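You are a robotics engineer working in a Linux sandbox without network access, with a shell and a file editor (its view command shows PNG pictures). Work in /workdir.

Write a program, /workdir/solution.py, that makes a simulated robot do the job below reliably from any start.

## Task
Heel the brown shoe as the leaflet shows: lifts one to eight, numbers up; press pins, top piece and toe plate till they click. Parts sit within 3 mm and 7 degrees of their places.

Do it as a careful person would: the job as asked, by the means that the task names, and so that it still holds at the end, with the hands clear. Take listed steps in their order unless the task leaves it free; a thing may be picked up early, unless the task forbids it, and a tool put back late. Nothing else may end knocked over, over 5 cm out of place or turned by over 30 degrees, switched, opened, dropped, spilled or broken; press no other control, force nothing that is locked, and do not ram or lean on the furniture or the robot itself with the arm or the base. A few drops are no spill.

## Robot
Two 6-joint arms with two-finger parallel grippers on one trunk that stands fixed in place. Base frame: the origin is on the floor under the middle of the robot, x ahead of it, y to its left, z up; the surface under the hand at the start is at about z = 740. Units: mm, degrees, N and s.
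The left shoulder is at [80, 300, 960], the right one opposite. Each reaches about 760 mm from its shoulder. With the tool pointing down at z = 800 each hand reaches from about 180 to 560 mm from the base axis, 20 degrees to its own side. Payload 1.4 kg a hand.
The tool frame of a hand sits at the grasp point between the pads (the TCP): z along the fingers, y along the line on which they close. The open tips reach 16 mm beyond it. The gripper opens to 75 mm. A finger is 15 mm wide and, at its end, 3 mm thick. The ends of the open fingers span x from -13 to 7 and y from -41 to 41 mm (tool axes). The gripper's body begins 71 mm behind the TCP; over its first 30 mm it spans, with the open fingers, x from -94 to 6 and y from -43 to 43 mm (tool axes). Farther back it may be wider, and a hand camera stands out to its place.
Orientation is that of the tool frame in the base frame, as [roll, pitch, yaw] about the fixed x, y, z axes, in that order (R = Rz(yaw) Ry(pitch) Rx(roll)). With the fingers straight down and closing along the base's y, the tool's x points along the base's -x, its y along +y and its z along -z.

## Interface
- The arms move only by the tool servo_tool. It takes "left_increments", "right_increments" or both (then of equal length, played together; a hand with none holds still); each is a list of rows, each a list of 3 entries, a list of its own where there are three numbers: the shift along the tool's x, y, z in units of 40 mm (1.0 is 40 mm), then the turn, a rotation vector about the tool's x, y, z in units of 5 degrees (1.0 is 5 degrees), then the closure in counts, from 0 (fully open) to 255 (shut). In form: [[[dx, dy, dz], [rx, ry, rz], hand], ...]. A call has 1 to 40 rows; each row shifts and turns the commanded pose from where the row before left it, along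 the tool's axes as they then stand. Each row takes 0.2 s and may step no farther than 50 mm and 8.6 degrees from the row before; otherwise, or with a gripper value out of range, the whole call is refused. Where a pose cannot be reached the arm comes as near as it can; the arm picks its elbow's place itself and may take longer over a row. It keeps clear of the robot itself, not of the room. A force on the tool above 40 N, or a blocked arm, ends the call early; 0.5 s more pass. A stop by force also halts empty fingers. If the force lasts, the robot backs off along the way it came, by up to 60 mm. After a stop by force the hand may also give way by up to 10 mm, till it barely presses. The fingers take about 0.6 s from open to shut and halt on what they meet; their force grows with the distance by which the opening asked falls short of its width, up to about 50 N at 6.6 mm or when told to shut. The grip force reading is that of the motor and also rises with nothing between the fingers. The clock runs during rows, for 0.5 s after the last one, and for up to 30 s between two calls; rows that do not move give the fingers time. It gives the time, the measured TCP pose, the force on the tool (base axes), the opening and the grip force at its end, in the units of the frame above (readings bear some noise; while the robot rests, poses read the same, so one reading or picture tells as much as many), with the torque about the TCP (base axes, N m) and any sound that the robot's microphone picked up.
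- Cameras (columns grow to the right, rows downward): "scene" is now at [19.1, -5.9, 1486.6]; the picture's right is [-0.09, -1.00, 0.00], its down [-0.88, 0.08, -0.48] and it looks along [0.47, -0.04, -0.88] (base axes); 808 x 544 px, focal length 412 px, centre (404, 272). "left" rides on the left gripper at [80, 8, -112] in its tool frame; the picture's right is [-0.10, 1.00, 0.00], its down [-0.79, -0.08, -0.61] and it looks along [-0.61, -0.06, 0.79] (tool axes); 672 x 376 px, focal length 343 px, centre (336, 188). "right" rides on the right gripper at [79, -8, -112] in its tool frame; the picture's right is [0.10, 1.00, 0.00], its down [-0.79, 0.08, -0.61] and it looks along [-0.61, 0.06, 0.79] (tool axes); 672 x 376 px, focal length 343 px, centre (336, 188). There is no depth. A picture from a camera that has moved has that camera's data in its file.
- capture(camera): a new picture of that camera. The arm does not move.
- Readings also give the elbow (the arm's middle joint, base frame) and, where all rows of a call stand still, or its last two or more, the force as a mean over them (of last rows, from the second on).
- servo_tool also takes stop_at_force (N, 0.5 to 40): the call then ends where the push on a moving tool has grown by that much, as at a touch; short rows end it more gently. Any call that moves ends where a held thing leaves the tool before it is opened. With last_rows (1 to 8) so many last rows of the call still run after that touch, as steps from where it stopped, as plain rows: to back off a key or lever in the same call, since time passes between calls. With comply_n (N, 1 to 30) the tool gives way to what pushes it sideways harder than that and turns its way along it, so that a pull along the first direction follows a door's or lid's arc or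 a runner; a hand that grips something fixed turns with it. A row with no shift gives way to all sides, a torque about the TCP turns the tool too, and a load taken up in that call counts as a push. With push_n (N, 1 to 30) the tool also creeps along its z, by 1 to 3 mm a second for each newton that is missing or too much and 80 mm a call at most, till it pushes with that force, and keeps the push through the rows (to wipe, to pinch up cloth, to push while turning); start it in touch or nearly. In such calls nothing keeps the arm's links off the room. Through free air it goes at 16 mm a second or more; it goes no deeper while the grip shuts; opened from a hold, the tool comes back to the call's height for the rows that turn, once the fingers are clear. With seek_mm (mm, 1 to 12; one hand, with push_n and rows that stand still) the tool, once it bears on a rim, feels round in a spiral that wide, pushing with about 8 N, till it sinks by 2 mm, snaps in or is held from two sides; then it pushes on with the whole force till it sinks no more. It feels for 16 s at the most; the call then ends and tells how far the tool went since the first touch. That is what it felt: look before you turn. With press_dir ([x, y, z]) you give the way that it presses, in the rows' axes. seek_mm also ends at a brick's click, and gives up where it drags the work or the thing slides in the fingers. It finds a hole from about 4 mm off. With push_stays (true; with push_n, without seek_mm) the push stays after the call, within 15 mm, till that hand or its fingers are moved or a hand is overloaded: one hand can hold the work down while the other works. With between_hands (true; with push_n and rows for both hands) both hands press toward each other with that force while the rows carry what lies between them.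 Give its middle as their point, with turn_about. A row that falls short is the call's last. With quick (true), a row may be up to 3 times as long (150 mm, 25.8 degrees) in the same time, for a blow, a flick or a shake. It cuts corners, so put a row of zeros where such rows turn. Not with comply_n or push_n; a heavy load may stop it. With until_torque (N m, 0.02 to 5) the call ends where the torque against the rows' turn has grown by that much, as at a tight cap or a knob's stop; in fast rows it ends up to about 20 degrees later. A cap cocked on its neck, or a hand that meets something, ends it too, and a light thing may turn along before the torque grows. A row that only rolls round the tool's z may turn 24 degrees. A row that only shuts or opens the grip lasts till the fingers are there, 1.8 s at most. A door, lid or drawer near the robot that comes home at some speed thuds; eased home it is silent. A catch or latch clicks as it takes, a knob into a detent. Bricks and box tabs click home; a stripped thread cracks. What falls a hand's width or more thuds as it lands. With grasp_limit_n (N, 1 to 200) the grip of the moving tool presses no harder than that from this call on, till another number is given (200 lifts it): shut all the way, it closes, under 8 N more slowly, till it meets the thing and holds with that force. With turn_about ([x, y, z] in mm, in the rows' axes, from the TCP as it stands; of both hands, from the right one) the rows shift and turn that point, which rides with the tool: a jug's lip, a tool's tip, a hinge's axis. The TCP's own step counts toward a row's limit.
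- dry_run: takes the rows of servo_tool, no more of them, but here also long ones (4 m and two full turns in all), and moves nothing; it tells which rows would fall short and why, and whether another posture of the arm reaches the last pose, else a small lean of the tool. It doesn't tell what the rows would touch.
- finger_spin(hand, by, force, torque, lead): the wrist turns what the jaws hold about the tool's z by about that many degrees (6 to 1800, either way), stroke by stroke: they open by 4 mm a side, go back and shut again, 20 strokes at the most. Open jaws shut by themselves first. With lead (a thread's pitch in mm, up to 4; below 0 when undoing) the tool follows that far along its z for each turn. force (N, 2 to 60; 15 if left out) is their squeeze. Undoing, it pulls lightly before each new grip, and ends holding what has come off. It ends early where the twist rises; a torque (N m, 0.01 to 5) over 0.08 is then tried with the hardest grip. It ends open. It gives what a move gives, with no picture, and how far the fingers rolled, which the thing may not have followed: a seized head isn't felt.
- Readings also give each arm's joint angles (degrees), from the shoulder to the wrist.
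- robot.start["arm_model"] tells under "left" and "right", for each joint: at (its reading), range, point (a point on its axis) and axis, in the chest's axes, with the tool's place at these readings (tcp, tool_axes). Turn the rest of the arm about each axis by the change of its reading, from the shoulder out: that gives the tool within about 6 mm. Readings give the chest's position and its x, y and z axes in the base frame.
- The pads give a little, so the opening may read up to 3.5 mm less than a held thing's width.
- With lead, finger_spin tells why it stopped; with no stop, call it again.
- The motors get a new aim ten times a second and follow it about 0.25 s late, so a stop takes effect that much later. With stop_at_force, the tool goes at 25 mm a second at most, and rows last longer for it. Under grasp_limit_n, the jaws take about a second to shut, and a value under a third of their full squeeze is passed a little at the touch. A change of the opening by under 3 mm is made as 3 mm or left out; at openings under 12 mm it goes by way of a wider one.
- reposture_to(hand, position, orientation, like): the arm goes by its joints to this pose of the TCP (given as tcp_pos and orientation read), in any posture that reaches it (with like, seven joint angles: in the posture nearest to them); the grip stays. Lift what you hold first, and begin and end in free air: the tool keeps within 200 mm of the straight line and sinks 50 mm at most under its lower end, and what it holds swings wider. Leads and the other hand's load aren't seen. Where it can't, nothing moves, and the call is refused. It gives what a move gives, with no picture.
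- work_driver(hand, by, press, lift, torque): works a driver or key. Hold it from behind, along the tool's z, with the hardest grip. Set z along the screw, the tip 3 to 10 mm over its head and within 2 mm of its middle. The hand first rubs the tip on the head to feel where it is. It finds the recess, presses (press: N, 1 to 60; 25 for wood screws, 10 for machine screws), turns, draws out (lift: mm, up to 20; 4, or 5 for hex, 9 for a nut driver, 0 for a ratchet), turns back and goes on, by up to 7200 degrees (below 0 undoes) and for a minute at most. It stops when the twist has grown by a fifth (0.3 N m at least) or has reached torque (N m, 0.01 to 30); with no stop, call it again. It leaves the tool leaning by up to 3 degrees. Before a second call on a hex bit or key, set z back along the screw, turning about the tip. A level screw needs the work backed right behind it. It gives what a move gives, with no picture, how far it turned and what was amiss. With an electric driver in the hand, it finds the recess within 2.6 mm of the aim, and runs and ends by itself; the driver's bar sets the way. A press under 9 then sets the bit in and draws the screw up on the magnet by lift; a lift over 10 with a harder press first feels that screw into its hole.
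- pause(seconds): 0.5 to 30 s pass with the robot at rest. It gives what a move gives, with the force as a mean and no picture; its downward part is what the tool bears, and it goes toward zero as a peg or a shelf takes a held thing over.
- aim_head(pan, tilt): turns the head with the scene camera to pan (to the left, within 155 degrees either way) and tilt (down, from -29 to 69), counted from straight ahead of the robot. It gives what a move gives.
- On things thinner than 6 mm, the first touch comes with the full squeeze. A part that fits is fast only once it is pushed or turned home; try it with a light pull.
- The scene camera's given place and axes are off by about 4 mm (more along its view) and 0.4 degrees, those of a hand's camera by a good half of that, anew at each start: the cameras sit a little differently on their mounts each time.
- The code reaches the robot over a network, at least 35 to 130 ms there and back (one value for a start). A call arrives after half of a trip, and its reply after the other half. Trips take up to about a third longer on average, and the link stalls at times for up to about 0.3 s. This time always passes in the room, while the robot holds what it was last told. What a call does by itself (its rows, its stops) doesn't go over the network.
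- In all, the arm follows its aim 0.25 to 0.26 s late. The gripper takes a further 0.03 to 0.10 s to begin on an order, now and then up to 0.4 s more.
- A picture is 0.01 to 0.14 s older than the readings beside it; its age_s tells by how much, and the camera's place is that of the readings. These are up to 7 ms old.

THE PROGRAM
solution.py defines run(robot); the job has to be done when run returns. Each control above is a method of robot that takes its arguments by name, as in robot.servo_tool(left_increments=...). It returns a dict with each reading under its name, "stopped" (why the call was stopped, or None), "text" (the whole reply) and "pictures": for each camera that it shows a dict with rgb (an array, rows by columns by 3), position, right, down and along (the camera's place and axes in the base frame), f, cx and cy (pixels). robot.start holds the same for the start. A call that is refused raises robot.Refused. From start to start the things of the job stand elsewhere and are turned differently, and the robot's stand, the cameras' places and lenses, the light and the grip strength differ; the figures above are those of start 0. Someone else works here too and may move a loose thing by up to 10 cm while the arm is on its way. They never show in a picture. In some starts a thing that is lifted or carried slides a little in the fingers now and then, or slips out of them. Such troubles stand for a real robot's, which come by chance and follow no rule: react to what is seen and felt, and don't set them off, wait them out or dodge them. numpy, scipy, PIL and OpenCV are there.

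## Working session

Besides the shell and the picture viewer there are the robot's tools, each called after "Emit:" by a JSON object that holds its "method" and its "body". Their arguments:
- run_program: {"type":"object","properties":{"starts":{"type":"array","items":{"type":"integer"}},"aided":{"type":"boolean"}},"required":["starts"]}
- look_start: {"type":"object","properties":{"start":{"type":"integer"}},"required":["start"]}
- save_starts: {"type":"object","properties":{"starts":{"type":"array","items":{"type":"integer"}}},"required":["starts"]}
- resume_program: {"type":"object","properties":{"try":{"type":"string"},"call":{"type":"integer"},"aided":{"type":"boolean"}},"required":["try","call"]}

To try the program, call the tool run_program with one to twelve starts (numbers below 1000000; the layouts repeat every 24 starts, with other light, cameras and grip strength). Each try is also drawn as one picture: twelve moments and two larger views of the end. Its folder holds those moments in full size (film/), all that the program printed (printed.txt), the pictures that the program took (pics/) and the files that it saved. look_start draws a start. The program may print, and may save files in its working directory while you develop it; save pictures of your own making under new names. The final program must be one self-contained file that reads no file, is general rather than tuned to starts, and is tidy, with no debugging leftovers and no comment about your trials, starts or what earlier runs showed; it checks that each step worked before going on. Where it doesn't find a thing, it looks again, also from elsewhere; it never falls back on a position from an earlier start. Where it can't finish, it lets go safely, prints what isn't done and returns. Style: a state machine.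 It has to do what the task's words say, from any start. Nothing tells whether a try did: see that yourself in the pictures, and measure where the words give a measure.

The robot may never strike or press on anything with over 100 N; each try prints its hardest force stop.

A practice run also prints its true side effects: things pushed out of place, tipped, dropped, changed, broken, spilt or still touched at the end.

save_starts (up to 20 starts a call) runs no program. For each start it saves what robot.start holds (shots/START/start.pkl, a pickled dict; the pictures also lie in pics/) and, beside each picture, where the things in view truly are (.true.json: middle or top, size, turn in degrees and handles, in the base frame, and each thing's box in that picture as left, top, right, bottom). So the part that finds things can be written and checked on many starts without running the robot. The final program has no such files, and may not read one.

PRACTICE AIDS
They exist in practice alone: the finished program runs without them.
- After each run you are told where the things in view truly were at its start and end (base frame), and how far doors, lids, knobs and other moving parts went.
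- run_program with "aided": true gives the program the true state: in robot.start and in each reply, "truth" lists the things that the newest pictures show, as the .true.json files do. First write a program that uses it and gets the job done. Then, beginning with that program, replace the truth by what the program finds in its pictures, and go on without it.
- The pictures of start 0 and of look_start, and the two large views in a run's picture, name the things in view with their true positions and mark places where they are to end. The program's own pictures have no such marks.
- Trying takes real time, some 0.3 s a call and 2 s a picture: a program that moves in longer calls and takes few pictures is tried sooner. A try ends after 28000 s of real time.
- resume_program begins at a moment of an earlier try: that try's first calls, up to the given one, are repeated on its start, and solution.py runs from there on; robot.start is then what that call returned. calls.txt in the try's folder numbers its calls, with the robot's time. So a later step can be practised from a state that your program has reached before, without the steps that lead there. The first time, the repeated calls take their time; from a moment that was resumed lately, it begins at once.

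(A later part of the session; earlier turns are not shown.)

```bash
cd /workdir && cat src/3_*.py
```

```text
# ---------------------------------------------------------------- pictures

class Match(NamedTuple):
    """A shape fitted to a picture: its pose in the camera's frame, and how sure that is."""
    frame: np.ndarray
    pull: np.ndarray
    spread: np.ndarray
    share: float
    seen: float


class Picture:
    """A picture of a hand camera, in which shapes are searched for and fitted."""
    DIRECTIONS = 12
    FEWEST_POINTS = 16
    HAND_ROW = 0.77  # below this share of the rows a picture shows only the hand

    def __init__(self, shot):
        self.focal = shot["f"]
        self.centre = np.array([shot["cx"], shot["cy"]]) - 0.5
        colours = cv2.GaussianBlur(np.asarray(shot["rgb"], np.float32), (0, 0), 0.7)
        colours = colours[:int(len(colours) * self.HAND_ROW)]
        self.colours = colours * np.float32(150 / max(np.percentile(colours.mean(2), 75), 40))
        self.size = np.array(colours.shape[1::-1])
        slopes = np.stack([cv2.Sobel(self.colours, -1, *order) for order in ((1, 0), (0, 1))], -1)
        strongest = (slopes ** 2).sum(-1).argmax(-1)
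        slopes = np.take_along_axis(slopes, strongest[..., None, None], 2)[:, :, 0]
        whole = slopes.astype(np.int16)
        rows, columns = np.nonzero(cv2.Canny(whole[..., 0].copy(), whole[..., 1].copy(), 24, 44, L2gradient=True))
        self.edge_pixels = np.c_[columns, rows]
        self.edge_ways = unit(slopes[rows, columns][:, ::-1] * (-1, 1))
        self.edge_maps = self.direction_maps(self.edge_pixels, self.edge_ways, self.size, 2.0)

    def project(self, points):
        return points[..., :2] / np.maximum(points[..., 2:], 5) * self.focal + self.centre

    def on_level(self, camera, pixels, height):
        rays = np.c_[(pixels - self.centre) / self.focal, np.ones(len(pixels))] @ camera[:3, :3].T
        return camera[:2, 3] + rays[:, :2] * (height - camera[2, 3]) / np.minimum(rays[:, 2:], -0.05)

    def sample(self, pixels):
        pixels = pixels.astype(np.float32)
        return cv2.remap(self.colours, pixels[..., 0], pixels[..., 1], cv2.INTER_CUBIC,
                         borderMode=cv2.BORDER_REPLICATE)

    def cover(self, hulls):
        """A mask of what the given convex bodies (in the camera's frame) hide."""
        mask = np.zeros(self.size[::-1], np.uint8)
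        for hull in hulls:
            hull = hull[hull[:, 2] > 15]
            if len(hull) > 2:
                cv2.fillConvexPoly(mask, cv2.convexHull(self.project(hull).round().astype(np.int32)), 1)
        return cv2.dilate(mask, np.ones((9, 9), np.uint8))

    def shows(self, points, hidden):
        pixels = self.project(points)
        inside = (points[:, 2] > 40) & (pixels > 4).all(1) & (pixels < self.size - 5).all(1)
        columns, rows = np.clip(pixels, 0, self.size - 1).astype(int).T
        return inside & (hidden[rows, columns] == 0)

    def bins(self, ways):
        return np.round(heading(ways.T) / 180 * self.DIRECTIONS).astype(int) % self.DIRECTIONS

    def direction_maps(self, cells, ways, size, slack):
        """For each direction, a map of how near an edge of about that direction is."""
        inside = (cells >= 0).all(1) & (cells < size).all(1)
        maps = []
        for angle in np.arange(self.DIRECTIONS) * np.pi / self.DIRECTIONS:
            chosen = cells[inside & (np.abs(ways @ (np.cos(angle), np.sin(angle))) > 0.95)]
            free = np.ones(size[::-1], np.uint8)
            free[chosen[:, 1], chosen[:, 0]] = 0
            distance = np.minimum(cv2.distanceTransform(free, cv2.DIST_L2, 3), 5 * slack)
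            maps.append(np.exp(-0.5 * (distance / slack) ** 2))
        return np.array(maps, np.float32)

    def outline(self, shape, frame, hidden):
        """Visible edge points: pixels, directions, pixel change per step, and the share in view."""
        points, ways = shape.edges(inverse(frame)[:3, 3], self.focal)
        shown = self.shows(carry(frame, points), hidden)
        points, ways = points[shown], ways[shown]
        pixels = self.project(carry(frame, points))
        moves = [*np.eye(3), *(np.cross(axis, points) * RAD for axis in np.eye(3)), ways]
        change = np.stack([self.project(carry(frame, points + 0.01 * move)) - pixels for move in moves], -1)
        return pixels, unit(change[..., 6]), change[..., :6] * 100, shown.mean()

    def edge_offsets(self, pixels, ways, reach):
        """How far across each model edge the picture's edge lies, and whether there is one."""
        offsets = np.arange(-reach - 1, reach + 1.01, 0.5)
        across = pixels[:, None] + offsets[:, None] * (ways[:, None, ::-1] * (-1, 1))
        profile = sum(self.sample(across + along * ways[:, None]) for along in (-1, 0, 1)) / 3
        slope = np.linalg.norm(profile[:, 2:] - profile[:, :-2], axis=2) / np.sqrt(3)
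        before, here, after, offsets = slope[:, :-2], slope[:, 1:-1], slope[:, 2:], offsets[2:-2]
        worth = np.minimum(here, 10) * np.exp(-0.5 * (offsets / (0.6 * reach)) ** 2)
        worth *= (here >= before) & (here > after) & (here > 2.5)
        best = np.arange(len(pixels)), worth.argmax(1)
        bend = np.minimum(before[best] - 2 * here[best] + after[best], -1e-6)
        fine = np.clip(0.25 * (before[best] - after[best]) / bend, -0.25, 0.25)
        return offsets[best[1]] + fine, worth[best] > 0

    def best_shift(self, pixels, ways, spread):
        reach = int(min(3.5 * np.sqrt(spread.diagonal().max()) + 2, 45))
        maps = np.pad(self.edge_maps, ((0, 0), (reach, reach), (reach, reach)))
        span = 2 * reach + 1
        votes = sum(maps[way, row:row + span, column:column + span]
                    for (column, row), way in zip(pixels.round().astype(int), self.bins(ways)))
        shifts = np.mgrid[:span, :span][::-1].reshape(2, -1).T - reach
        oddness = (shifts @ np.linalg.inv(spread) * shifts).sum(1)
        return shifts[(votes.ravel() / len(pixels) - 0.01 * oddness).argmax()]

    def fit(self, shape, expected, spread, hidden):
        """Fits the shape near the expected pose, whose covariance is spread."""
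        pixels, _, change, _ = self.outline(shape, expected, hidden)
        if len(pixels) < self.FEWEST_POINTS:
            return None
        common = change.mean(0)
        wander = common @ spread @ common.T + 0.1 * np.eye(2)
        gain = spread @ common.T @ np.linalg.inv(wander)
        root = np.linalg.cholesky(spread - gain @ common @ spread + 1e-6 * np.eye(6))
        _, sizes, modes = np.linalg.svd(change.reshape(-1, 6) @ root / np.sqrt(len(pixels)), full_matrices=False)
        starts = itertools.product(*[(0, 1, -1, 2, -2)[:1 + 2 * int(size / 2.5)] for size in sizes[:2]])
        reaches = (7, 5, 4, 3, 2, 2) if sizes[0] > 4 else (5, 3, 2, 2) if sizes[0] > 1 else (3, 2, 2)
        best = None
        for start in sorted(starts, key=np.linalg.norm):
            moved = root @ (start @ modes[:2])
            pixels, ways, _, _ = self.outline(shape, expected @ step(moved), hidden)
            if len(pixels) >= self.FEWEST_POINTS:
                moved += gain @ self.best_shift(pixels, ways, wander)
                match = self.refine(shape, expected, spread, hidden, moved, reaches)
                if match and not (best and best.share >= match.share):
                    best = match
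                if best and best.share > 0.93:
                    break
        return best

    def refine(self, shape, expected, spread, hidden, moved, reaches):
        stiffness = np.linalg.inv(spread + 1e-6 * np.eye(6))
        for reach in reaches:
            pixels, ways, change, seen = self.outline(shape, expected @ step(moved), hidden)
            if len(pixels) < self.FEWEST_POINTS:
                return None
            misses, found = self.edge_offsets(pixels, ways, reach)
            slopes = np.einsum("ni,nij->nj", ways[:, ::-1] * (-1, 1), change)
            for scale in (reach / 2, reach / 4, reach / 5):
                weighted = slopes.T * found / (1 + (misses / scale) ** 2) / (reach / 4) ** 2
                better = np.linalg.solve(weighted @ slopes + stiffness, weighted @ misses - stiffness @ moved)
                moved, misses = moved + better, misses - slopes @ better
        frame = expected @ step(moved)
        noise = np.linalg.inv(weighted @ slopes + 1e-3 * np.eye(6))
        depth = np.r_[inverse(frame)[:3, 3] * shape.size_doubt, 0, 0, 0]
        return Match(frame, noise @ weighted @ misses, noise + np.diag(shape.doubt ** 2) + np.outer(depth, depth),
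                     (found & (np.abs(misses) < 0.9)).mean(), seen)

    def candidates(self, camera, hidden, shapes, height, cell, count=4):
        """For each shape, the likeliest poses in which it lies flat with its origin at that height."""
        free = hidden[self.edge_pixels[:, 1], self.edge_pixels[:, 0]] == 0
        pixels, onward = self.edge_pixels[free], (self.edge_pixels + self.edge_ways)[free]
        spots = self.on_level(camera, pixels, height)
        spots = spots[np.linalg.norm(spots - camera[:2, 3], axis=1) < 1.7 * (camera[2, 3] - height)]
        if len(spots) < 20:
            return [[] for _ in shapes]
        low, size = spots.min(0), (np.ptp(spots, axis=0) / cell).astype(int) + 1
        margin = int(max(np.linalg.norm(shape.size) for shape in shapes) / 2 / cell) + 2

        @functools.cache
        def maps_at(rise):
            spots = self.on_level(camera, pixels, height + rise)
            ways = unit(self.on_level(camera, onward, height + rise) - spots)
            maps = self.direction_maps(((spots - low) / cell).round().astype(int) + margin, ways, size + 2 * margin, 1)
            return [*(maps - 0.7 * maps.mean(0)), -maps.max(0)]

        def votes(shape, rotation):
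            chosen = np.linspace(0, len(shape.rim) - 1, 44).astype(int)
            points = np.vstack([shape.rim[chosen], shape.plain])
            kinds = [*self.bins(shape.rim_way[chosen] @ rotation.T)] + [-1] * len(shape.plain)
            cells = ((points - shape.middle) @ rotation[:2].T / cell).round().astype(int) + margin
            return sum(maps_at(12 * round(z / 12))[kind][y:y + size[1], x:x + size[0]]
                       for (x, y), kind, z in zip(cells, kinds, points[:, 2])) / len(chosen)

        turns = [turn(UP * angle) for angle in range(0, 360, 6)]
        results = []
        for shape in shapes:
            scores = np.array([votes(shape, rotation) for rotation in turns])
            best, found = scores.max(0), []
            while len(found) < count and best.max() > 0.15:
                y, x = np.unravel_index(best.argmax(), best.shape)
                middle = pose(turns[scores[:, y, x].argmax()], (*(low + np.array([x, y]) * cell), height))
                found.append(middle @ shift(*-shape.middle[:2]))
                cv2.circle(best, (int(x), int(y)), 6, 0, -1)
            results.append(found)
        return results

    def number(self, frame):
        """The number on the lift at that pose, or None. Odd numbers are dark, even ones light."""
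        y, x = np.mgrid[-8.5:9, 6.5:-7:-1]
        patches = [self.sample(self.project(carry(frame, np.dstack([x, y + middle, 0 * x])))).mean(2)
                   for middle in NUMERAL_Y]
        likeness = [max(((-1) ** number * cv2.matchTemplate(
            patch, cv2.GaussianBlur(numeral.astype(np.float32), (0, 0), 0.8), cv2.TM_CCOEFF_NORMED)).max()
            for patch in patches) for number, numeral in enumerate(NUMERALS, 1)]
        return int(np.argmax(likeness)) + 1 if max(likeness) > 0.7 else None

    def face(self, shape, frame, hidden):
        """What the top face of the shape shows: a lift's number, else its colour."""
        if isinstance(shape.face, int):
            return self.number(frame)
        points = carry(frame, np.vstack([shape.middle + share * (shape.rim - shape.middle) for share in (0.5, 0.8)]))
        points = points[self.shows(points, hidden)]
        if not len(points):
            return None
        red, green, blue = np.median(self.sample(self.project(points)[None])[0], axis=0)
        if blue > 1.45 * red + 5:
            return "blue"
        if blue > 0.8 * red - 3:
            return "black" if green < 70 else "grey"
        if green < 0.66 * red:
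            return "red"
        holes = carry(frame, np.reshape([ring.mean(0) for ring, _ in shape.marks], (-1, 3)))
        holes = self.project(holes[self.shows(holes, hidden)])
        return "tan, drilled" if len(holes) > 1 and self.sample(holes[None])[..., 0].max() < 0.85 * red else "tan"
```

```bash
cd /workdir && cat src/4_*.py
```

```text
# ---------------------------------------------------------------- arms and things, as estimated

class Chain:
    """The kinematics of one arm, as its readings give them."""

    def __init__(self, start, side):
        model = start["arm_model"][side]
        self.joints = [index for index, (low, high) in enumerate(model["range"]) if high > low]
        chest = pose(squared_up(start["chest axes"]), start["chest position"])
        self.zero, self.limits, points, axes = (
            np.array(model[key], float)[self.joints] for key in ("at", "range", "point", "axis"))
        self.points, self.axes = carry(chest, points), unit(axes @ chest[:3, :3].T)
        self.tool = chest @ pose(squared_up(model["tool_axes"]), model["tcp"])

    def forward(self, angles):
        """The tool's pose, and its motion about the origin for one degree of each joint."""
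        rotation, position, axes, points = np.eye(3), np.zeros(3), [], []
        for axis, point, angle in zip(self.axes, self.points, angles - self.zero):
            axes.append(rotation @ axis)
            points.append(rotation @ point + position)
            rotation = rotation @ turn(axis * angle)
            position = points[-1] - rotation @ point
        return pose(rotation, position) @ self.tool, np.c_[np.cross(points, axes) * RAD, axes].T

    def solve(self, goal):
        """Joint angles for a pose of the tool, or None."""
        angles = self.zero.copy()
        angles[0] = heading(goal[:3, 3] - 150 * goal[:3, 2] - self.points[0])
        for _ in range(25):
            tool, motion = self.forward(angles)
            miss = step_between(tool, goal)
            if np.abs(miss).max() < 0.005:
                return angles
            weights = np.array([1, 1, 1, 4, 4, 4])
            slopes = adjoint(inverse(tool)) @ motion * weights[:, None]
            change = np.linalg.solve(slopes.T @ slopes + 0.01 * np.eye(6), slopes.T @ (miss * weights))
            angles = angles + change * min(1, 25 / np.abs(change).max())
        return None


class Filter:
    """A Kalman filter over all unknown errors."""

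    def __init__(self):
        self.values, self.spread = np.zeros(0), np.zeros((0, 0))

    def add(self, doubts):
        slots = slice(len(self.values), len(self.values) + len(doubts))
        self.values, self.spread = np.pad(self.values, (0, len(doubts))), np.pad(self.spread, (0, len(doubts)))
        self.fade(slots, 0, doubts)
        return slots

    def fade(self, slots, kept, doubts):
        """Keeps that share of what is known about the slots and adds new doubt."""
        kept = np.broadcast_to(kept, len(doubts))
        self.values[slots] *= kept
        self.spread[slots] *= kept[:, None]
        self.spread[:, slots] *= kept
        self.spread[slots, slots] += np.diag(np.square(doubts))

    def relation(self, viewer, body):
        """The body's pose in the viewer's frame, and how it steps with each unknown."""
        (origin, origin_slopes), (frame, slopes) = viewer.estimate(), body.estimate()
        return inverse(origin) @ frame, adjoint(inverse(frame)) @ (slopes - origin_slopes)

    def learn(self, camera, body, match, most_oddness=40):
        """Takes in a match unless it is at odds with what is known."""
        before = self.values.copy()
        for _ in range(3):
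            frame, slopes = self.relation(camera, body)
            news = step_between(frame, match.frame) + match.pull + slopes @ (self.values - before)
            weight = np.linalg.inv(slopes @ self.spread @ slopes.T + match.spread)
            gain = self.spread @ slopes.T @ weight
            self.values = before + gain @ news
        if news @ weight @ news > most_oddness:
            self.values = before
            return False
        self.spread -= gain @ slopes @ self.spread
        self.spread = (self.spread + self.spread.T) / 2
        return True

    def estimate(self):
        """The room itself, as the parent of all that lies free."""
        return np.eye(4), np.zeros((6, len(self.values)))


class Body:
    """Something with an uncertain pose on a parent: the room, a hand or another body."""

    def __init__(self, knowledge, name, shape):
        self.knowledge, self.name, self.shape = knowledge, name, shape
        self.slots = knowledge.add(np.zeros(6))
        self.parent, self.local = None, np.eye(4)

    def put(self, parent, local, doubts):
        self.parent, self.local = parent, local
        self.knowledge.fade(self.slots, 0, doubts)

    def loosen(self, doubts):
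        self.knowledge.fade(self.slots, 1, doubts)

    def hand_to(self, parent, doubts):
        """Leaves the body where it is, but lets it ride with another parent from now on."""
        knowledge = self.knowledge
        mapping = np.eye(len(knowledge.values))
        self.local, mapping[self.slots] = knowledge.relation(parent, self)
        self.parent = parent
        knowledge.values[self.slots] = 0
        knowledge.spread = mapping @ knowledge.spread @ mapping.T
        self.loosen(doubts)

    def estimate(self):
        origin, slopes = self.parent.estimate()
        frame = origin @ self.local @ step(self.knowledge.values[self.slots])
        slopes[:, self.slots] += adjoint(frame)
        return frame, slopes

    @property
    def frame(self):
        return self.estimate()[0]


class Hand:
    """Where a hand truly is: its readings, with joint offsets, sag, slack and a shifted base."""
    SLACK = np.array([0.15, 0.1, 0.1, 0.15, 0.15, 0.15])

    def __init__(self, knowledge, start, side):
        self.knowledge, self.name, self.shape = knowledge, side, Fingers()
        self.chain = Chain(start, side)
        self.offsets = knowledge.add([0.6, 1.5, 1.5, 3.5, 1.5, 2.0])
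        self.sag = knowledge.add([0, 0.8, 1.2, 1.5, 1.0, 1.5])
        self.slack = knowledge.add(self.SLACK)
        self.base = knowledge.add([12, 8, 10])
        self.read(start)
        self.last_angles = self.angles
        shot = start["pictures"][side]
        lens = pose(squared_up([shot["right"], shot["down"], shot["along"]]), shot["position"])
        self.camera = Body(knowledge, "camera", None)
        self.camera.put(self, inverse(self.reading) @ lens, [1.4, 1.4, 2.7, 0.25, 0.25, 0.25])

    def read(self, reply):
        roll, pitch, yaw = reply[self.name + "_orientation"]
        self.reading = shift(*reply[self.name + "_tcp_pos"]) @ spin(z=yaw) @ spin(y=pitch) @ spin(x=roll)
        angles = np.array(reply[self.name + "_joint angles"], float)[self.chain.joints]
        tool, motion = self.chain.forward(angles)
        slopes = adjoint(inverse(tool)) @ motion
        self.angles = angles + np.linalg.solve(slopes.T @ slopes + 0.1 * np.eye(6),
                                               slopes.T @ step_between(tool, self.reading))
        self.opening = self.shape.opening = reply[self.name + "_opening"]
        self.force = np.array(reply.get(self.name + "_mean force", reply[self.name + "_force"]), float)

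    def drift(self):
        """The slack in the joints changes as they move."""
        moved = np.abs(self.angles - self.last_angles)
        lost = np.full(6, 0.01 + (np.linalg.norm(moved) / 25) ** 2)
        lost[0] += 0.03 + 2 * moved[0]
        kept = np.exp(-lost)
        self.knowledge.fade(self.slack, kept, self.SLACK * np.sqrt(1 - kept ** 2))
        self.last_angles = self.angles

    def levers(self, angles):
        tool, motion = self.chain.forward(angles)
        return (adjoint(shift(*-tool[:3, 3])) @ motion)[2] / 7

    def joint_errors(self, levers):
        values = self.knowledge.values
        return values[self.offsets] + values[self.slack] + values[self.sag] * levers

    def estimate(self, angles=None):
        angles = self.angles if angles is None else angles
        levers = self.levers(angles)
        tool, motion = self.chain.forward(angles + self.joint_errors(levers))
        base = shift(*self.knowledge.values[self.base])
        slopes = np.zeros((6, len(self.knowledge.values)))
        slopes[:, self.offsets] = slopes[:, self.slack] = adjoint(base) @ motion
        slopes[:, self.sag] = slopes[:, self.offsets] * levers
        slopes[:3, self.base] = np.eye(3)
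        return base @ tool, slopes

    @property
    def frame(self):
        return self.estimate()[0]

    def angles_for(self, goal):
        """The readings at which the tool truly has that pose, or None."""
        angles = self.chain.solve(shift(*-self.knowledge.values[self.base]) @ goal)
        if angles is None:
            return None
        rough = angles - self.joint_errors(self.levers(angles))
        return angles - self.joint_errors(self.levers(rough))


class World:
    """All the things of the job, and how pictures tell where they are."""
    GOOD_SHARE = 0.6

    def __init__(self):
        self.room = Filter()
        self.things = {name: Body(self.room, name, shape) for name, shape in SHAPES.items()}
        self.shoe, self.block = self.things["shoe"], self.things["block"]
        self.buried = set()

    def known(self):
        return [thing for thing in self.things.values() if thing.parent and thing not in self.buried]

    def hidden(self, hand, picture, body):
        """A mask of what hides the body: the fingers and all things that reach higher."""
        def top(thing):
            return thing.frame[2, 3] if thing is self.shoe else carry(thing.frame, thing.shape.corners)[:, 2].max()

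        front = []
        if body is not hand:
            level = top(body) + 2
            front = [hand] + [thing for thing in self.things.values() if thing.parent and top(thing) > level]
        view = inverse(hand.camera.frame)
        return picture.cover([carry(view @ other.frame, hull) for other in front for hull in other.shape.hulls()])

    def match(self, hand, picture, body):
        expected, slopes = self.room.relation(hand.camera, body)
        return picture.fit(body.shape, expected, slopes @ self.room.spread @ slopes.T,
                           self.hidden(hand, picture, body))

    def track(self, hand, picture, body):
        """Looks for the body where it is expected; tells whether it is there."""
        match = self.match(hand, picture, body)
        return bool(match and match.share > self.GOOD_SHARE and match.seen > 0.2
                    and self.room.learn(hand.camera, body, match))

    def track_all(self, hand, picture):
        view = inverse(hand.camera.frame)
        nothing = picture.cover([])
        near = [thing for thing in self.known()
                if picture.shows(carry(view @ thing.frame, thing.shape.corners), nothing).any()
                and np.linalg.norm((view @ thing.frame)[:3, 3]) < (260 if thing.name in PINS else 450)]
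        return [thing for thing in near if self.track(hand, picture, thing)]

    def vacant(self, frame):
        """Whether no known thing is in that place."""
        if self.shoe.parent and (np.abs(carry(inverse(self.shoe.frame), frame[:3, 3]) - STAND[0]) < STAND[1])[:2].all():
            return False
        return all(np.linalg.norm((thing.frame - frame)[:3, 3]) > 20
                   for thing in self.known() if thing is not self.block and thing.name not in PINS)

    def verify(self, hand, picture, thing, guess, doubts):
        """Takes the guessed place of a flat thing if its outline and face are seen there."""
        thing.put(self.room, guess, doubts)
        match, hidden = self.match(hand, picture, thing), self.hidden(hand, picture, thing)
        thing.parent = None
        least = {self.shoe: 0.87, self.block: 0.8}.get(thing, 0.72)
        if not (match and match.share > least and match.seen > 0.65 and self.vacant(guess)
                and picture.face(thing.shape, match.frame, hidden) == thing.shape.face):
            return False
        thing.put(self.room, guess, [40, 40, *doubts[2:5], 15])
        if not self.room.learn(hand.camera, thing, match, 20):
            thing.parent = None
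        return thing.parent is not None

    def discover(self, hand, picture, things):
        """Searches the whole picture for those of the flat things whose places are not known."""
        parts = [thing for thing in things if thing not in (self.shoe, self.block) and thing.name not in PINS]
        searches = [(parts, 11.0, 6.0, 2.0, 0), ([self.block], BLOCK_HEIGHT, 0.5, 2.0, 0)]
        searches += [([self.shoe], SEAT_HEIGHT, 0.5, 5.0, tip) for tip in (0, 2, -2, 4, -4)]
        hidden = picture.cover([carry(inverse(hand.camera.frame) @ hand.frame, hull) for hull in hand.shape.hulls()])
        for group, height, height_doubt, cell, tip in searches:
            group = [thing for thing in group if thing in things and not thing.parent]
            if group:
                guesses = picture.candidates(hand.camera.frame @ spin(x=tip), hidden,
                                             [thing.shape for thing in group], BOARD_Z + height, cell)
                for thing, frames in zip(group, guesses):
                    any(self.verify(hand, picture, thing, frame, [cell, cell, height_doubt, 0.2, 0.2, 5])
                        for frame in frames)
```

```bash
cd /workdir && cat src/5_*.py src/6_*.py
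```

```text
# ---------------------------------------------------------------- moving an arm

class Setback(Exception):
    """A step did not work out."""


def raised(frame, height):
    return shift(z=height) @ frame


def hand_pose(point, yaw, tilt):
    """The tool's pose with the fingertips at the point, leaning forward by tilt toward yaw."""
    return shift(*point) @ spin(z=yaw) @ spin(y=180 - tilt) @ shift(*-FINGERTIP)


class Arm(Hand):
    """Moves a hand whose joints are soft and stick: far, finely, and with a given force."""
    STIFFNESS = np.array([80, 80, 80, 10, 10, 10]) * RAD  # N m for each degree
    STICKING = np.array([0.3, 0.9, -0.9, 0.6, 0.45, 0.45])  # lead at which a joint breaks loose
    TRAILING = np.array([0.2, 0.6, 0.6, 0.4, 0.3, 0.3])  # lead at which it comes to rest
    DROOP = np.array([0, 0.25, 0, 0, 0, 0])
    SHAKE = (2, -1.8, 1.6, -1.45, 1.3, -1.15, 1, -0.85, 0)
    SHOULDER = np.eye(6)[1]

    def __init__(self, robot, knowledge, side):
        super().__init__(knowledge, robot.start, side)
        self.robot = robot
        self.aim, self.aim_angles = self.reading, self.angles
        self.closure = 0
        self.clicks = 0
        self.outward = np.sign(self.chain.points[0][1])

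    def comfort(self, angles):
        """Degrees to spare before a joint's limit or a stretched elbow."""
        if angles is None:
            return -np.inf
        low, high = self.chain.limits.T
        return min((angles - low).min(), (high - angles).min(), angles[2] - 32)

    def send(self, frames, **options):
        """Aims at the poses in turn; tells whether all of them were played."""
        rows = []
        for frame in frames:
            count = int(np.ceil(max(np.linalg.norm(step_between(self.aim, frame).reshape(2, 3), axis=1) / (48, 8.4))))
            for left in range(max(count, 1), 0, -1):
                change = step_between(self.aim, frame) / left
                rows.append([(change[:3] / 40).tolist(), (change[3:] / 5).tolist(), self.closure])
                self.aim = self.aim @ step(change)
        for first in range(0, len(rows), 40):
            reply = self.robot.servo_tool(**{self.name + "_increments": rows[first:first + 40]}, **options)
            self.read(reply)
            self.clicks += reply["text"].count("click")
            if reply["stopped"] or "out of reach" in reply["text"]:
                self.aim, self.aim_angles = self.reading, self.angles
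                return False
        return True

    def play(self, path, **options):
        self.aim_angles = path[-1]
        if not self.send([self.chain.forward(angles)[0] for angles in path], **options):
            raise Setback("the arm was stopped")

    def line(self, start, end, pace=38):
        """Joint angles from start to end, about pace millimetres of the tool apart."""
        change = step_between(self.chain.forward(start)[0], self.chain.forward(end)[0]).reshape(2, 3)
        count = int(max(np.linalg.norm(change, axis=1) * (1, 5)) / pace) + 1
        return list(np.linspace(start, end, count + 1)[1:])

    def settle(self, goal, shaken=range(6), by_way_of=()):
        """Brings the joints to the goal. A fading shake frees those named from their friction."""
        way = goal - self.angles
        shaken = np.isin(range(6), shaken)
        aim = goal - self.DROOP + np.where(shaken | (np.abs(way) < 0.02), 0, self.TRAILING * np.sign(way))
        if len(by_way_of):
            way = np.zeros(6)
        self.play([*by_way_of] + [aim - way * max(0, 0.7 - 0.25 * index) + self.STICKING * shaken * size
                                  for index, size in enumerate(self.SHAKE)])

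    def approach(self, goal, spot, leeway, rounds=3):
        """Brings the spot (a frame on the tool) to the goal, with as few joints as will do it."""
        for _ in range(rounds):
            frame, slopes = self.estimate()
            miss = step_between(frame @ spot, goal) / leeway
            if np.abs(miss).max() < 1:
                return
            slopes = adjoint(inverse(frame @ spot)) @ slopes[:, self.offsets] / np.array(leeway)[:, None]
            for joints in ([3, 4, 5], [2, 3, 4, 5], [1, 2, 3, 4, 5], [0, 2, 3, 4, 5], [0, 1, 2, 3, 4, 5]):
                part = slopes[:, joints]
                change = np.linalg.solve(part.T @ part + 0.003 * np.eye(len(joints)), part.T @ miss)
                if np.abs(miss - part @ change).max() < 0.6:
                    break
            angles = self.angles.copy()
            angles[joints] += change
            self.settle(angles, [j for j in joints if j != 1 or abs(angles[1] - self.angles[1]) < 0.6])

    def swung(self, frame, height):
        """Where a frame on the hand gets to when the shoulder alone raises it by that height."""
        motion = adjoint(inverse(frame)) @ self.estimate()[1][:, self.offsets] @ self.SHOULDER
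        return frame @ step(motion * height / (frame[2, :3] @ motion[:3]))

    def swing(self, height):
        """Raises or lowers the hand by its shoulder alone, which keeps it true sideways."""
        way = height / (7 * self.levers(self.angles)[1])
        rest = self.angles - self.DROOP
        self.play([rest + self.SHOULDER * (way + self.TRAILING[1] * np.sign(way)) * share for share in (0.5, 0.75, 1)])

    def bearing(self, force, point):
        """The aim at which the point of the hand (in the room) pushes with that force."""
        frame, slopes = self.estimate()
        levers = (adjoint(shift(*-point)) @ slopes[:, self.offsets])[:3] / RAD / 1000
        return self.angles - self.DROOP + levers.T @ force / self.STIFFNESS

    def grip(self, opening, **options):
        self.closure = int(round(255 * (1 - np.clip(opening / 75, 0, 1))))
        self.play([self.aim_angles], **options)


# ---------------------------------------------------------------- getting about and looking

class Bench:
    """Both arms over the board: free ways for them, and looking for things."""
    BODY = np.array([*itertools.product((-96, -45, 7), (-70, 0, 70), (-71, -115)),
                     *itertools.product((65, 98), (-25, 25), (-95, -125))], float)
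    CLEAR = 20.0

    def __init__(self, robot):
        self.robot = robot
        self.world = World()
        self.things, self.shoe, self.block = self.world.things, self.world.shoe, self.world.block
        self.arms = [Arm(robot, self.world.room, side) for side in ("left", "right")]
        self.parked = set()
        self.extent = dict.fromkeys(self.arms, 0)

    def load(self, arm):
        return next((thing for thing in self.things.values() if thing.parent is arm), None)

    def room_for(self, arm):
        """A function that tells how far the hand, at a pose, and its load are from all obstacles."""
        points = [self.BODY, *both_fingers(FINGER_HULL, arm.opening)]
        if self.load(arm):
            points.append(carry(self.load(arm).local, self.load(arm).shape.corners))
        points = np.vstack(points)
        boxes = [(np.eye(4), (-2000, -2000), (2000, 2000, BOARD_Z + 17))]
        if self.shoe.parent:
            boxes += [(inverse(self.shoe.frame), (-236, -50), (-70, 50, 40)),
                      (inverse(self.shoe.frame), (-70, -38), (53, 38, 40))]
        if any(self.things[name].parent is self.block for name in PINS):
            boxes.append((inverse(self.block.frame), (-27, -5), (27, 5, PIN_LENGTH - BLOCK_HEIGHT)))

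        def room(frame):
            gaps = []
            for view, low, high in boxes:
                local = carry(view @ frame, points)
                gaps.append(np.c_[local - high, low - local[:, :2]].max(1).min())
            return min(gaps)
        return room

    def way_out(self, arm, angles, room):
        """Joint angles that lead straight up from the given ones until the hand is clear."""
        path, frame = [angles], arm.estimate(angles)[0]
        while room(frame) < self.CLEAR + 5 and len(path) < 16:
            higher = arm.angles_for(raised(frame, 15))
            if arm.comfort(higher) < 2:
                higher = path[-1] - 2 * arm.SHOULDER
            path.append(higher)
            frame = arm.estimate(higher)[0]
        return path

    def route(self, arm, goal):
        """Joint angles that lead over all obstacles to the goal angles."""
        room = self.room_for(arm)
        out, back = self.way_out(arm, arm.angles, room), self.way_out(arm, goal, room)

        @functools.cache
        def free(start, end):
            return all(room(arm.estimate(angles)[0]) > self.CLEAR for angles in arm.line(np.array(start), np.array(end), 20))

        bends = [np.array([0, -back_by, fold * back_by, 0, 0, 0])
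                 for back_by in (0, 6, 12, 18, 25, 33) for fold in (0, 0.6)]
        for first, second in sorted(itertools.product(bends[1:], repeat=2), key=lambda pair: np.abs(pair).sum()):
            stops = [out[-1], out[-1] + first, back[-1] + second, back[-1]]
            legs = [(start, end) for start, end in zip(stops, stops[1:]) if np.any(start != end)]
            if all(free(tuple(start), tuple(end)) for start, end in legs):
                return out[1:] + [angles for leg in legs for angles in arm.line(*leg)] + back[::-1]
        raise Setback("there is no free way for the hand")

    def park(self, arm):
        """Draws the arm back to its side, but not beyond the things, where furniture may stand."""
        if arm not in self.parked:
            home = hand_pose((290, arm.outward * np.clip(self.extent[arm] - 40, 200, 350), 960), 0, 10)
            arm.play(self.route(arm, arm.angles_for(home)))
            self.parked.add(arm)

    def travel(self, arm, goal, exactly=False):
        """Takes the tool to the goal pose, with the other arm out of the way."""
        angles = arm.angles_for(goal)
        if arm.comfort(angles) < 1:
            raise Setback("the place is out of reach")
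        for other in self.arms:
            if other is not arm:
                self.park(other)
        self.parked.discard(arm)
        if exactly:
            arm.settle(angles, by_way_of=self.route(arm, angles))
        else:
            arm.play(self.route(arm, angles))

    def picture(self, arm):
        arm.drift()
        return Picture(self.robot.capture(camera=arm.name)["pictures"][arm.name])

    def look(self, arm):
        """Takes a picture and learns from it; gives the things that are where they were expected."""
        return self.world.track_all(arm, self.picture(arm))

    def viewpoint(self, arm, point, yaw, tilt=0):
        """A pose with the fingertips at the point, tilted no more than the reach demands."""
        poses = (hand_pose(point, yaw, more) for more in range(tilt, 56, 4))
        return next((frame for frame in poses if arm.comfort(arm.angles_for(frame)) > 5), None)

    def study(self, arm, picture):
        """Learns from the picture and searches it for all flat things whose places are not known."""
        self.world.track(arm, picture, arm)
        self.world.track_all(arm, picture)
        self.world.discover(arm, picture, list(self.things.values()))

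    def scan(self, arm, frame):
        self.travel(arm, frame)
        self.study(arm, self.picture(arm))
```

```bash
cd /workdir && cat dev/x1.py dev/tail.py
```

```text
def survey(B):
    for arm in B.arms:
        B.study(arm,Picture(B.robot.start['pictures'][arm.name])); B.extent[arm]=max(arm.outward*t.frame[1,3] for t in B.world.known())
        arm.play(arm.line(arm.angles,arm.angles_for(B.viewpoint(arm,carry(arm.frame,FINGERTIP)+(-30,0,90),0))))
    for arm in B.arms[::-1]:
        s=arm.outward
        for x,y,z,yaw,tilt in[(430,200,960,-10,5),(300,50,950,0,0),(440,90,980,-15,10)]:
            B.scan(arm,B.viewpoint(arm,(x,s*y,z),s*yaw,tilt))
    for n,x in zip(PINS,(-22.5,22.5)): B.things[n].put(B.block,shift(x,0,-BLOCK_HEIGHT),[.3,.3,.3,1,1,0])
    say([t.name for t in B.things.values() if not t.parent])
def miss(A,g,f):
    h=f[2,3]-g[2,3]; m=step_between(g,A.swung(f,-h)); m[2]=h; return m
def tip(arm): return carry(arm.frame,FINGERTIP)
def run(robot):
    B=Bench(robot); survey(B); A=B.arms[0]; W=B.world
    for name,hx in zip(PINS,(-11,11)):
        pin=B.things[name]; _Log.part=pin; yaw=-20; tilt=28
        A.grip(22)
        G=lambda h:hand_pose(carry(pin.frame,(0,0,36+h)),yaw,tilt)
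        spot=inverse(hand_pose((0,0,0),0,tilt))
        B.travel(A,G(35),True); B.look(A)
        A.approach(G(0)@spot,spot,[1,1.5,2.5,1.5,3,5]); B.look(A); say('miss',step_between(A.frame@spot,G(0)@spot))
        A.approach(G(0)@spot,spot,[1,1.5,2.5,1.5,3,5])
        A.grip(0); say('opening',A.opening); pin.loosen([.3,.3,.1,1.5,1.5,0]); B.look(A)
        pin.hand_to(A,[.2,.2,.2,.5,.5,0]); say('inhand',carry(inverse(A.frame)@pin.frame,[(0,0,0),(0,0,51)]).ravel())
        hole=lambda h:B.shoe.frame@shift(hx,0,h)
        def inh():
            T=inverse(A.frame)@pin.frame; return T@spin(z=-heading((inverse(spot)@T)[:3,0]))
        goal=lambda h:shift(*hole(h)[:3,3])@spin(z=yaw)
        B.travel(A,goal(22)@inverse(inh()),True); pin.loosen([.3,.3,.3,1,1,0]); B.look(A); say('inhand',carry(inverse(A.frame)@pin.frame,[(0,0,0),(0,0,51)]).ravel())
        for i in range(3):
            A.approach(A.swung(goal(0),6),inh(),[.5,.5,3,1.5,1.5,8]); B.look(A); m=miss(A,goal(0),A.frame@inh()); say('pin at',m)
            if abs(m[:2]).max()<.6: break
        A.swing(-m[2]-6); say('pin at',step_between(goal(0),A.frame@inh()),A.force); B.look(A)
        for f in(4,8,12,16,20,25,30):
            c=A.clicks; A.play(A.line(A.aim_angles,A.bearing(-f*UP,tip(A)),12)); say(f,'pin at',step_between(goal(0),A.frame@inh()),A.force,A.aim_angles-A.angles)
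            if A.clicks>c: break
        A.play(A.line(A.aim_angles,A.bearing(0*UP,tip(A)),25)); pin.loosen([1,1,2,2,2,0]); B.look(A); say('pin at',step_between(goal(0),A.frame@inh()))
        A.grip(14); pin.put(B.shoe,shift(hx,0,-14),[.3,.3,3,1,1,0])
        B.travel(A,B.viewpoint(A,hole(65)[:3,3],0)); B.look(A); say('pin',step_between(B.shoe.frame,pin.frame))
    for k,name in enumerate(['lift 1','lift 3']):
        P=B.things[name]; _Log.part=P; tilt=30
        grasp=hand_pose((P.shape.middle[0],0,-2),-90,tilt); spot=inverse(grasp)
        A.grip(75); B.travel(A,raised(P.frame@grasp,24),True); B.look(A)
        A.approach(P.frame,spot,[1,1.5,1,1,3,2]); B.look(A); say('miss',step_between(A.frame@spot,P.frame))
        A.approach(P.frame,spot,[1.5,1.5,1,1,3,2]); say('miss',step_between(A.frame@spot,P.frame))
        A.grip(0,grasp_limit_n=20); say('opening',A.opening); P.hand_to(A,[1.5,1,1,3,2,3])
        inh=lambda:inverse(A.frame)@P.frame
        goal=lambda h:B.shoe.frame@shift(0,0,37+4+h)
        B.travel(A,goal(22)@inverse(inh()),True); B.look(A); say('inhand',step_between(spot,inh()),A.opening)
        for i in range(3):
            A.approach(A.swung(goal(0),6),inh(),[.5,.5,3,2,2,1.5]); B.look(A); m=miss(A,goal(0),P.frame); say('lift at',m)
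            if abs(m[:2]).max()<.6: break
        A.swing(-m[2]-7); say('lift at',step_between(goal(0),P.frame),A.force); B.look(A); say('lift at',step_between(goal(0),P.frame))
        A.play(A.line(A.aim_angles,A.angles_for(B.shoe.frame@shift(0,0,8+4*k)@inverse(inh())),8)); say('lift at',step_between(goal(0),P.frame),A.force)
        A.grip(75); P.put(B.shoe,shift(z=4+4*k),[.4,.4,2,2,2,1.5])
        B.travel(A,B.viewpoint(A,goal(25)[:3,3],0)); B.shoe.loosen([1,1,0,0,0,.5]); B.look(A); say('lift',step_between(B.shoe.frame,P.frame))


# ======== development harness
import pickle as _pk, time as _tm, traceback as _tb, os as _os
np.set_printoptions(precision=2, suppress=True, linewidth=200)
class _Log:
    f=None; calls=0; pics=0; truth={}; clock=0; replies=[]; t0=_tm.time()
def say(*a): print('[%d %.0f]'%(_Log.calls,_Log.clock),*a,file=_Log.f,flush=True)
class _Robot:
    def __init__(s,r): s.r=r; s.start=r.start; s.Refused=r.Refused
    def __getattr__(s,name):
        def call(**kw):
            _Log.calls+=1
            d=getattr(s.r,name)(**kw); _Log.clock=d.get('clock',_Log.clock)
            for t in d.get('truth',[]): _Log.truth[t['name']]=t
            e=dict(d); e['pictures']={k:{**v,'rgb':cv2.imencode('.png',np.asarray(v['rgb']))[1]} for k,v in d.get('pictures',{}).items()}
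            _pk.dump((name,kw,e),_Log.rec); _Log.rec.flush()
            odd={k:v for k,v in d.items() if not k.startswith(('left_','right_','chest','clock','text','pictures','truth','head','taken')) and 'joints allow' not in k and v is not None}
            if odd: say('!!',name,odd)
            return d
        return call
def _overlay(world,hand,picture,tag=''):
    im=cv2.resize(np.clip(picture.colours[...,::-1],0,255).astype(np.uint8),None,fx=2,fy=2,interpolation=cv2.INTER_CUBIC)
    for t in world.known():
        for u in picture.outline(t.shape,inverse(hand.camera.frame)@t.frame,world.hidden(hand,picture,t))[0]:
            cv2.circle(im,tuple(int(round(x*2+.5)) for x in u),0,(0,255,0),-1)
    cv2.putText(im,'%d %s'%(_Log.calls,tag),(5,570),0,.8,(0,255,255),2); cv2.imwrite('o%03d.jpg'%_Log.calls,im,[1,92])
def _wrap(cls,name,after):
    old=getattr(cls,name)
    def new(s,*a,**k):
        r=old(s,*a,**k); after(s,r,*a,**k); return r
    setattr(cls,name,new)
_notes=[]
def _m(s,m,hand,picture,body):
    if m and body is not hand: _notes.append((body,m.share,m.seen,step_between(inverse(hand.camera.frame)@body.frame,m.frame)))
_wrap(World,'match',_m)
def _ta(s,r,hand,picture,*a,**k):
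    say('look',hand.name[0],' '.join('%s%s:%.2f/%.2f%s'%('' if b in r else '~',b.name.replace('lift ','L'),a,c,d.round(1) if b is getattr(_Log,'part',None) or b is s.shoe else '') for b,a,c,d in _notes)); _notes.clear()
    _overlay(s,hand,picture)
_wrap(World,'track_all',_ta)
_wrap(World,'discover',lambda s,r,*a,**k:_notes.clear())
_wrap(World,'verify',lambda s,r,h,p,t,*a:r and say('found',t.name,t.frame[:3,3],'%.1f'%heading(t.frame[:3,0])))
_wrap(Arm,'settle',lambda s,r,goal,shaken=range(6),**k:say('  settle',list(shaken),s.angles.round(),'dq',s.angles-goal,'dp',s.chain.forward(s.angles)[0][:3,3]-s.chain.forward(goal)[0][:3,3]))
_run=run
def run(robot):
    _Log.f=open('log.txt','w'); _Log.rec=open('rec.pkl','wb'); _pk.dump(dict(robot.start),_Log.rec)
    try: _run(_Robot(robot))
    except Exception: say(_tb.format_exc()); print(_tb.format_exc()[-500:])
    say('real time %.0f'%(_tm.time()-_Log.t0))
```

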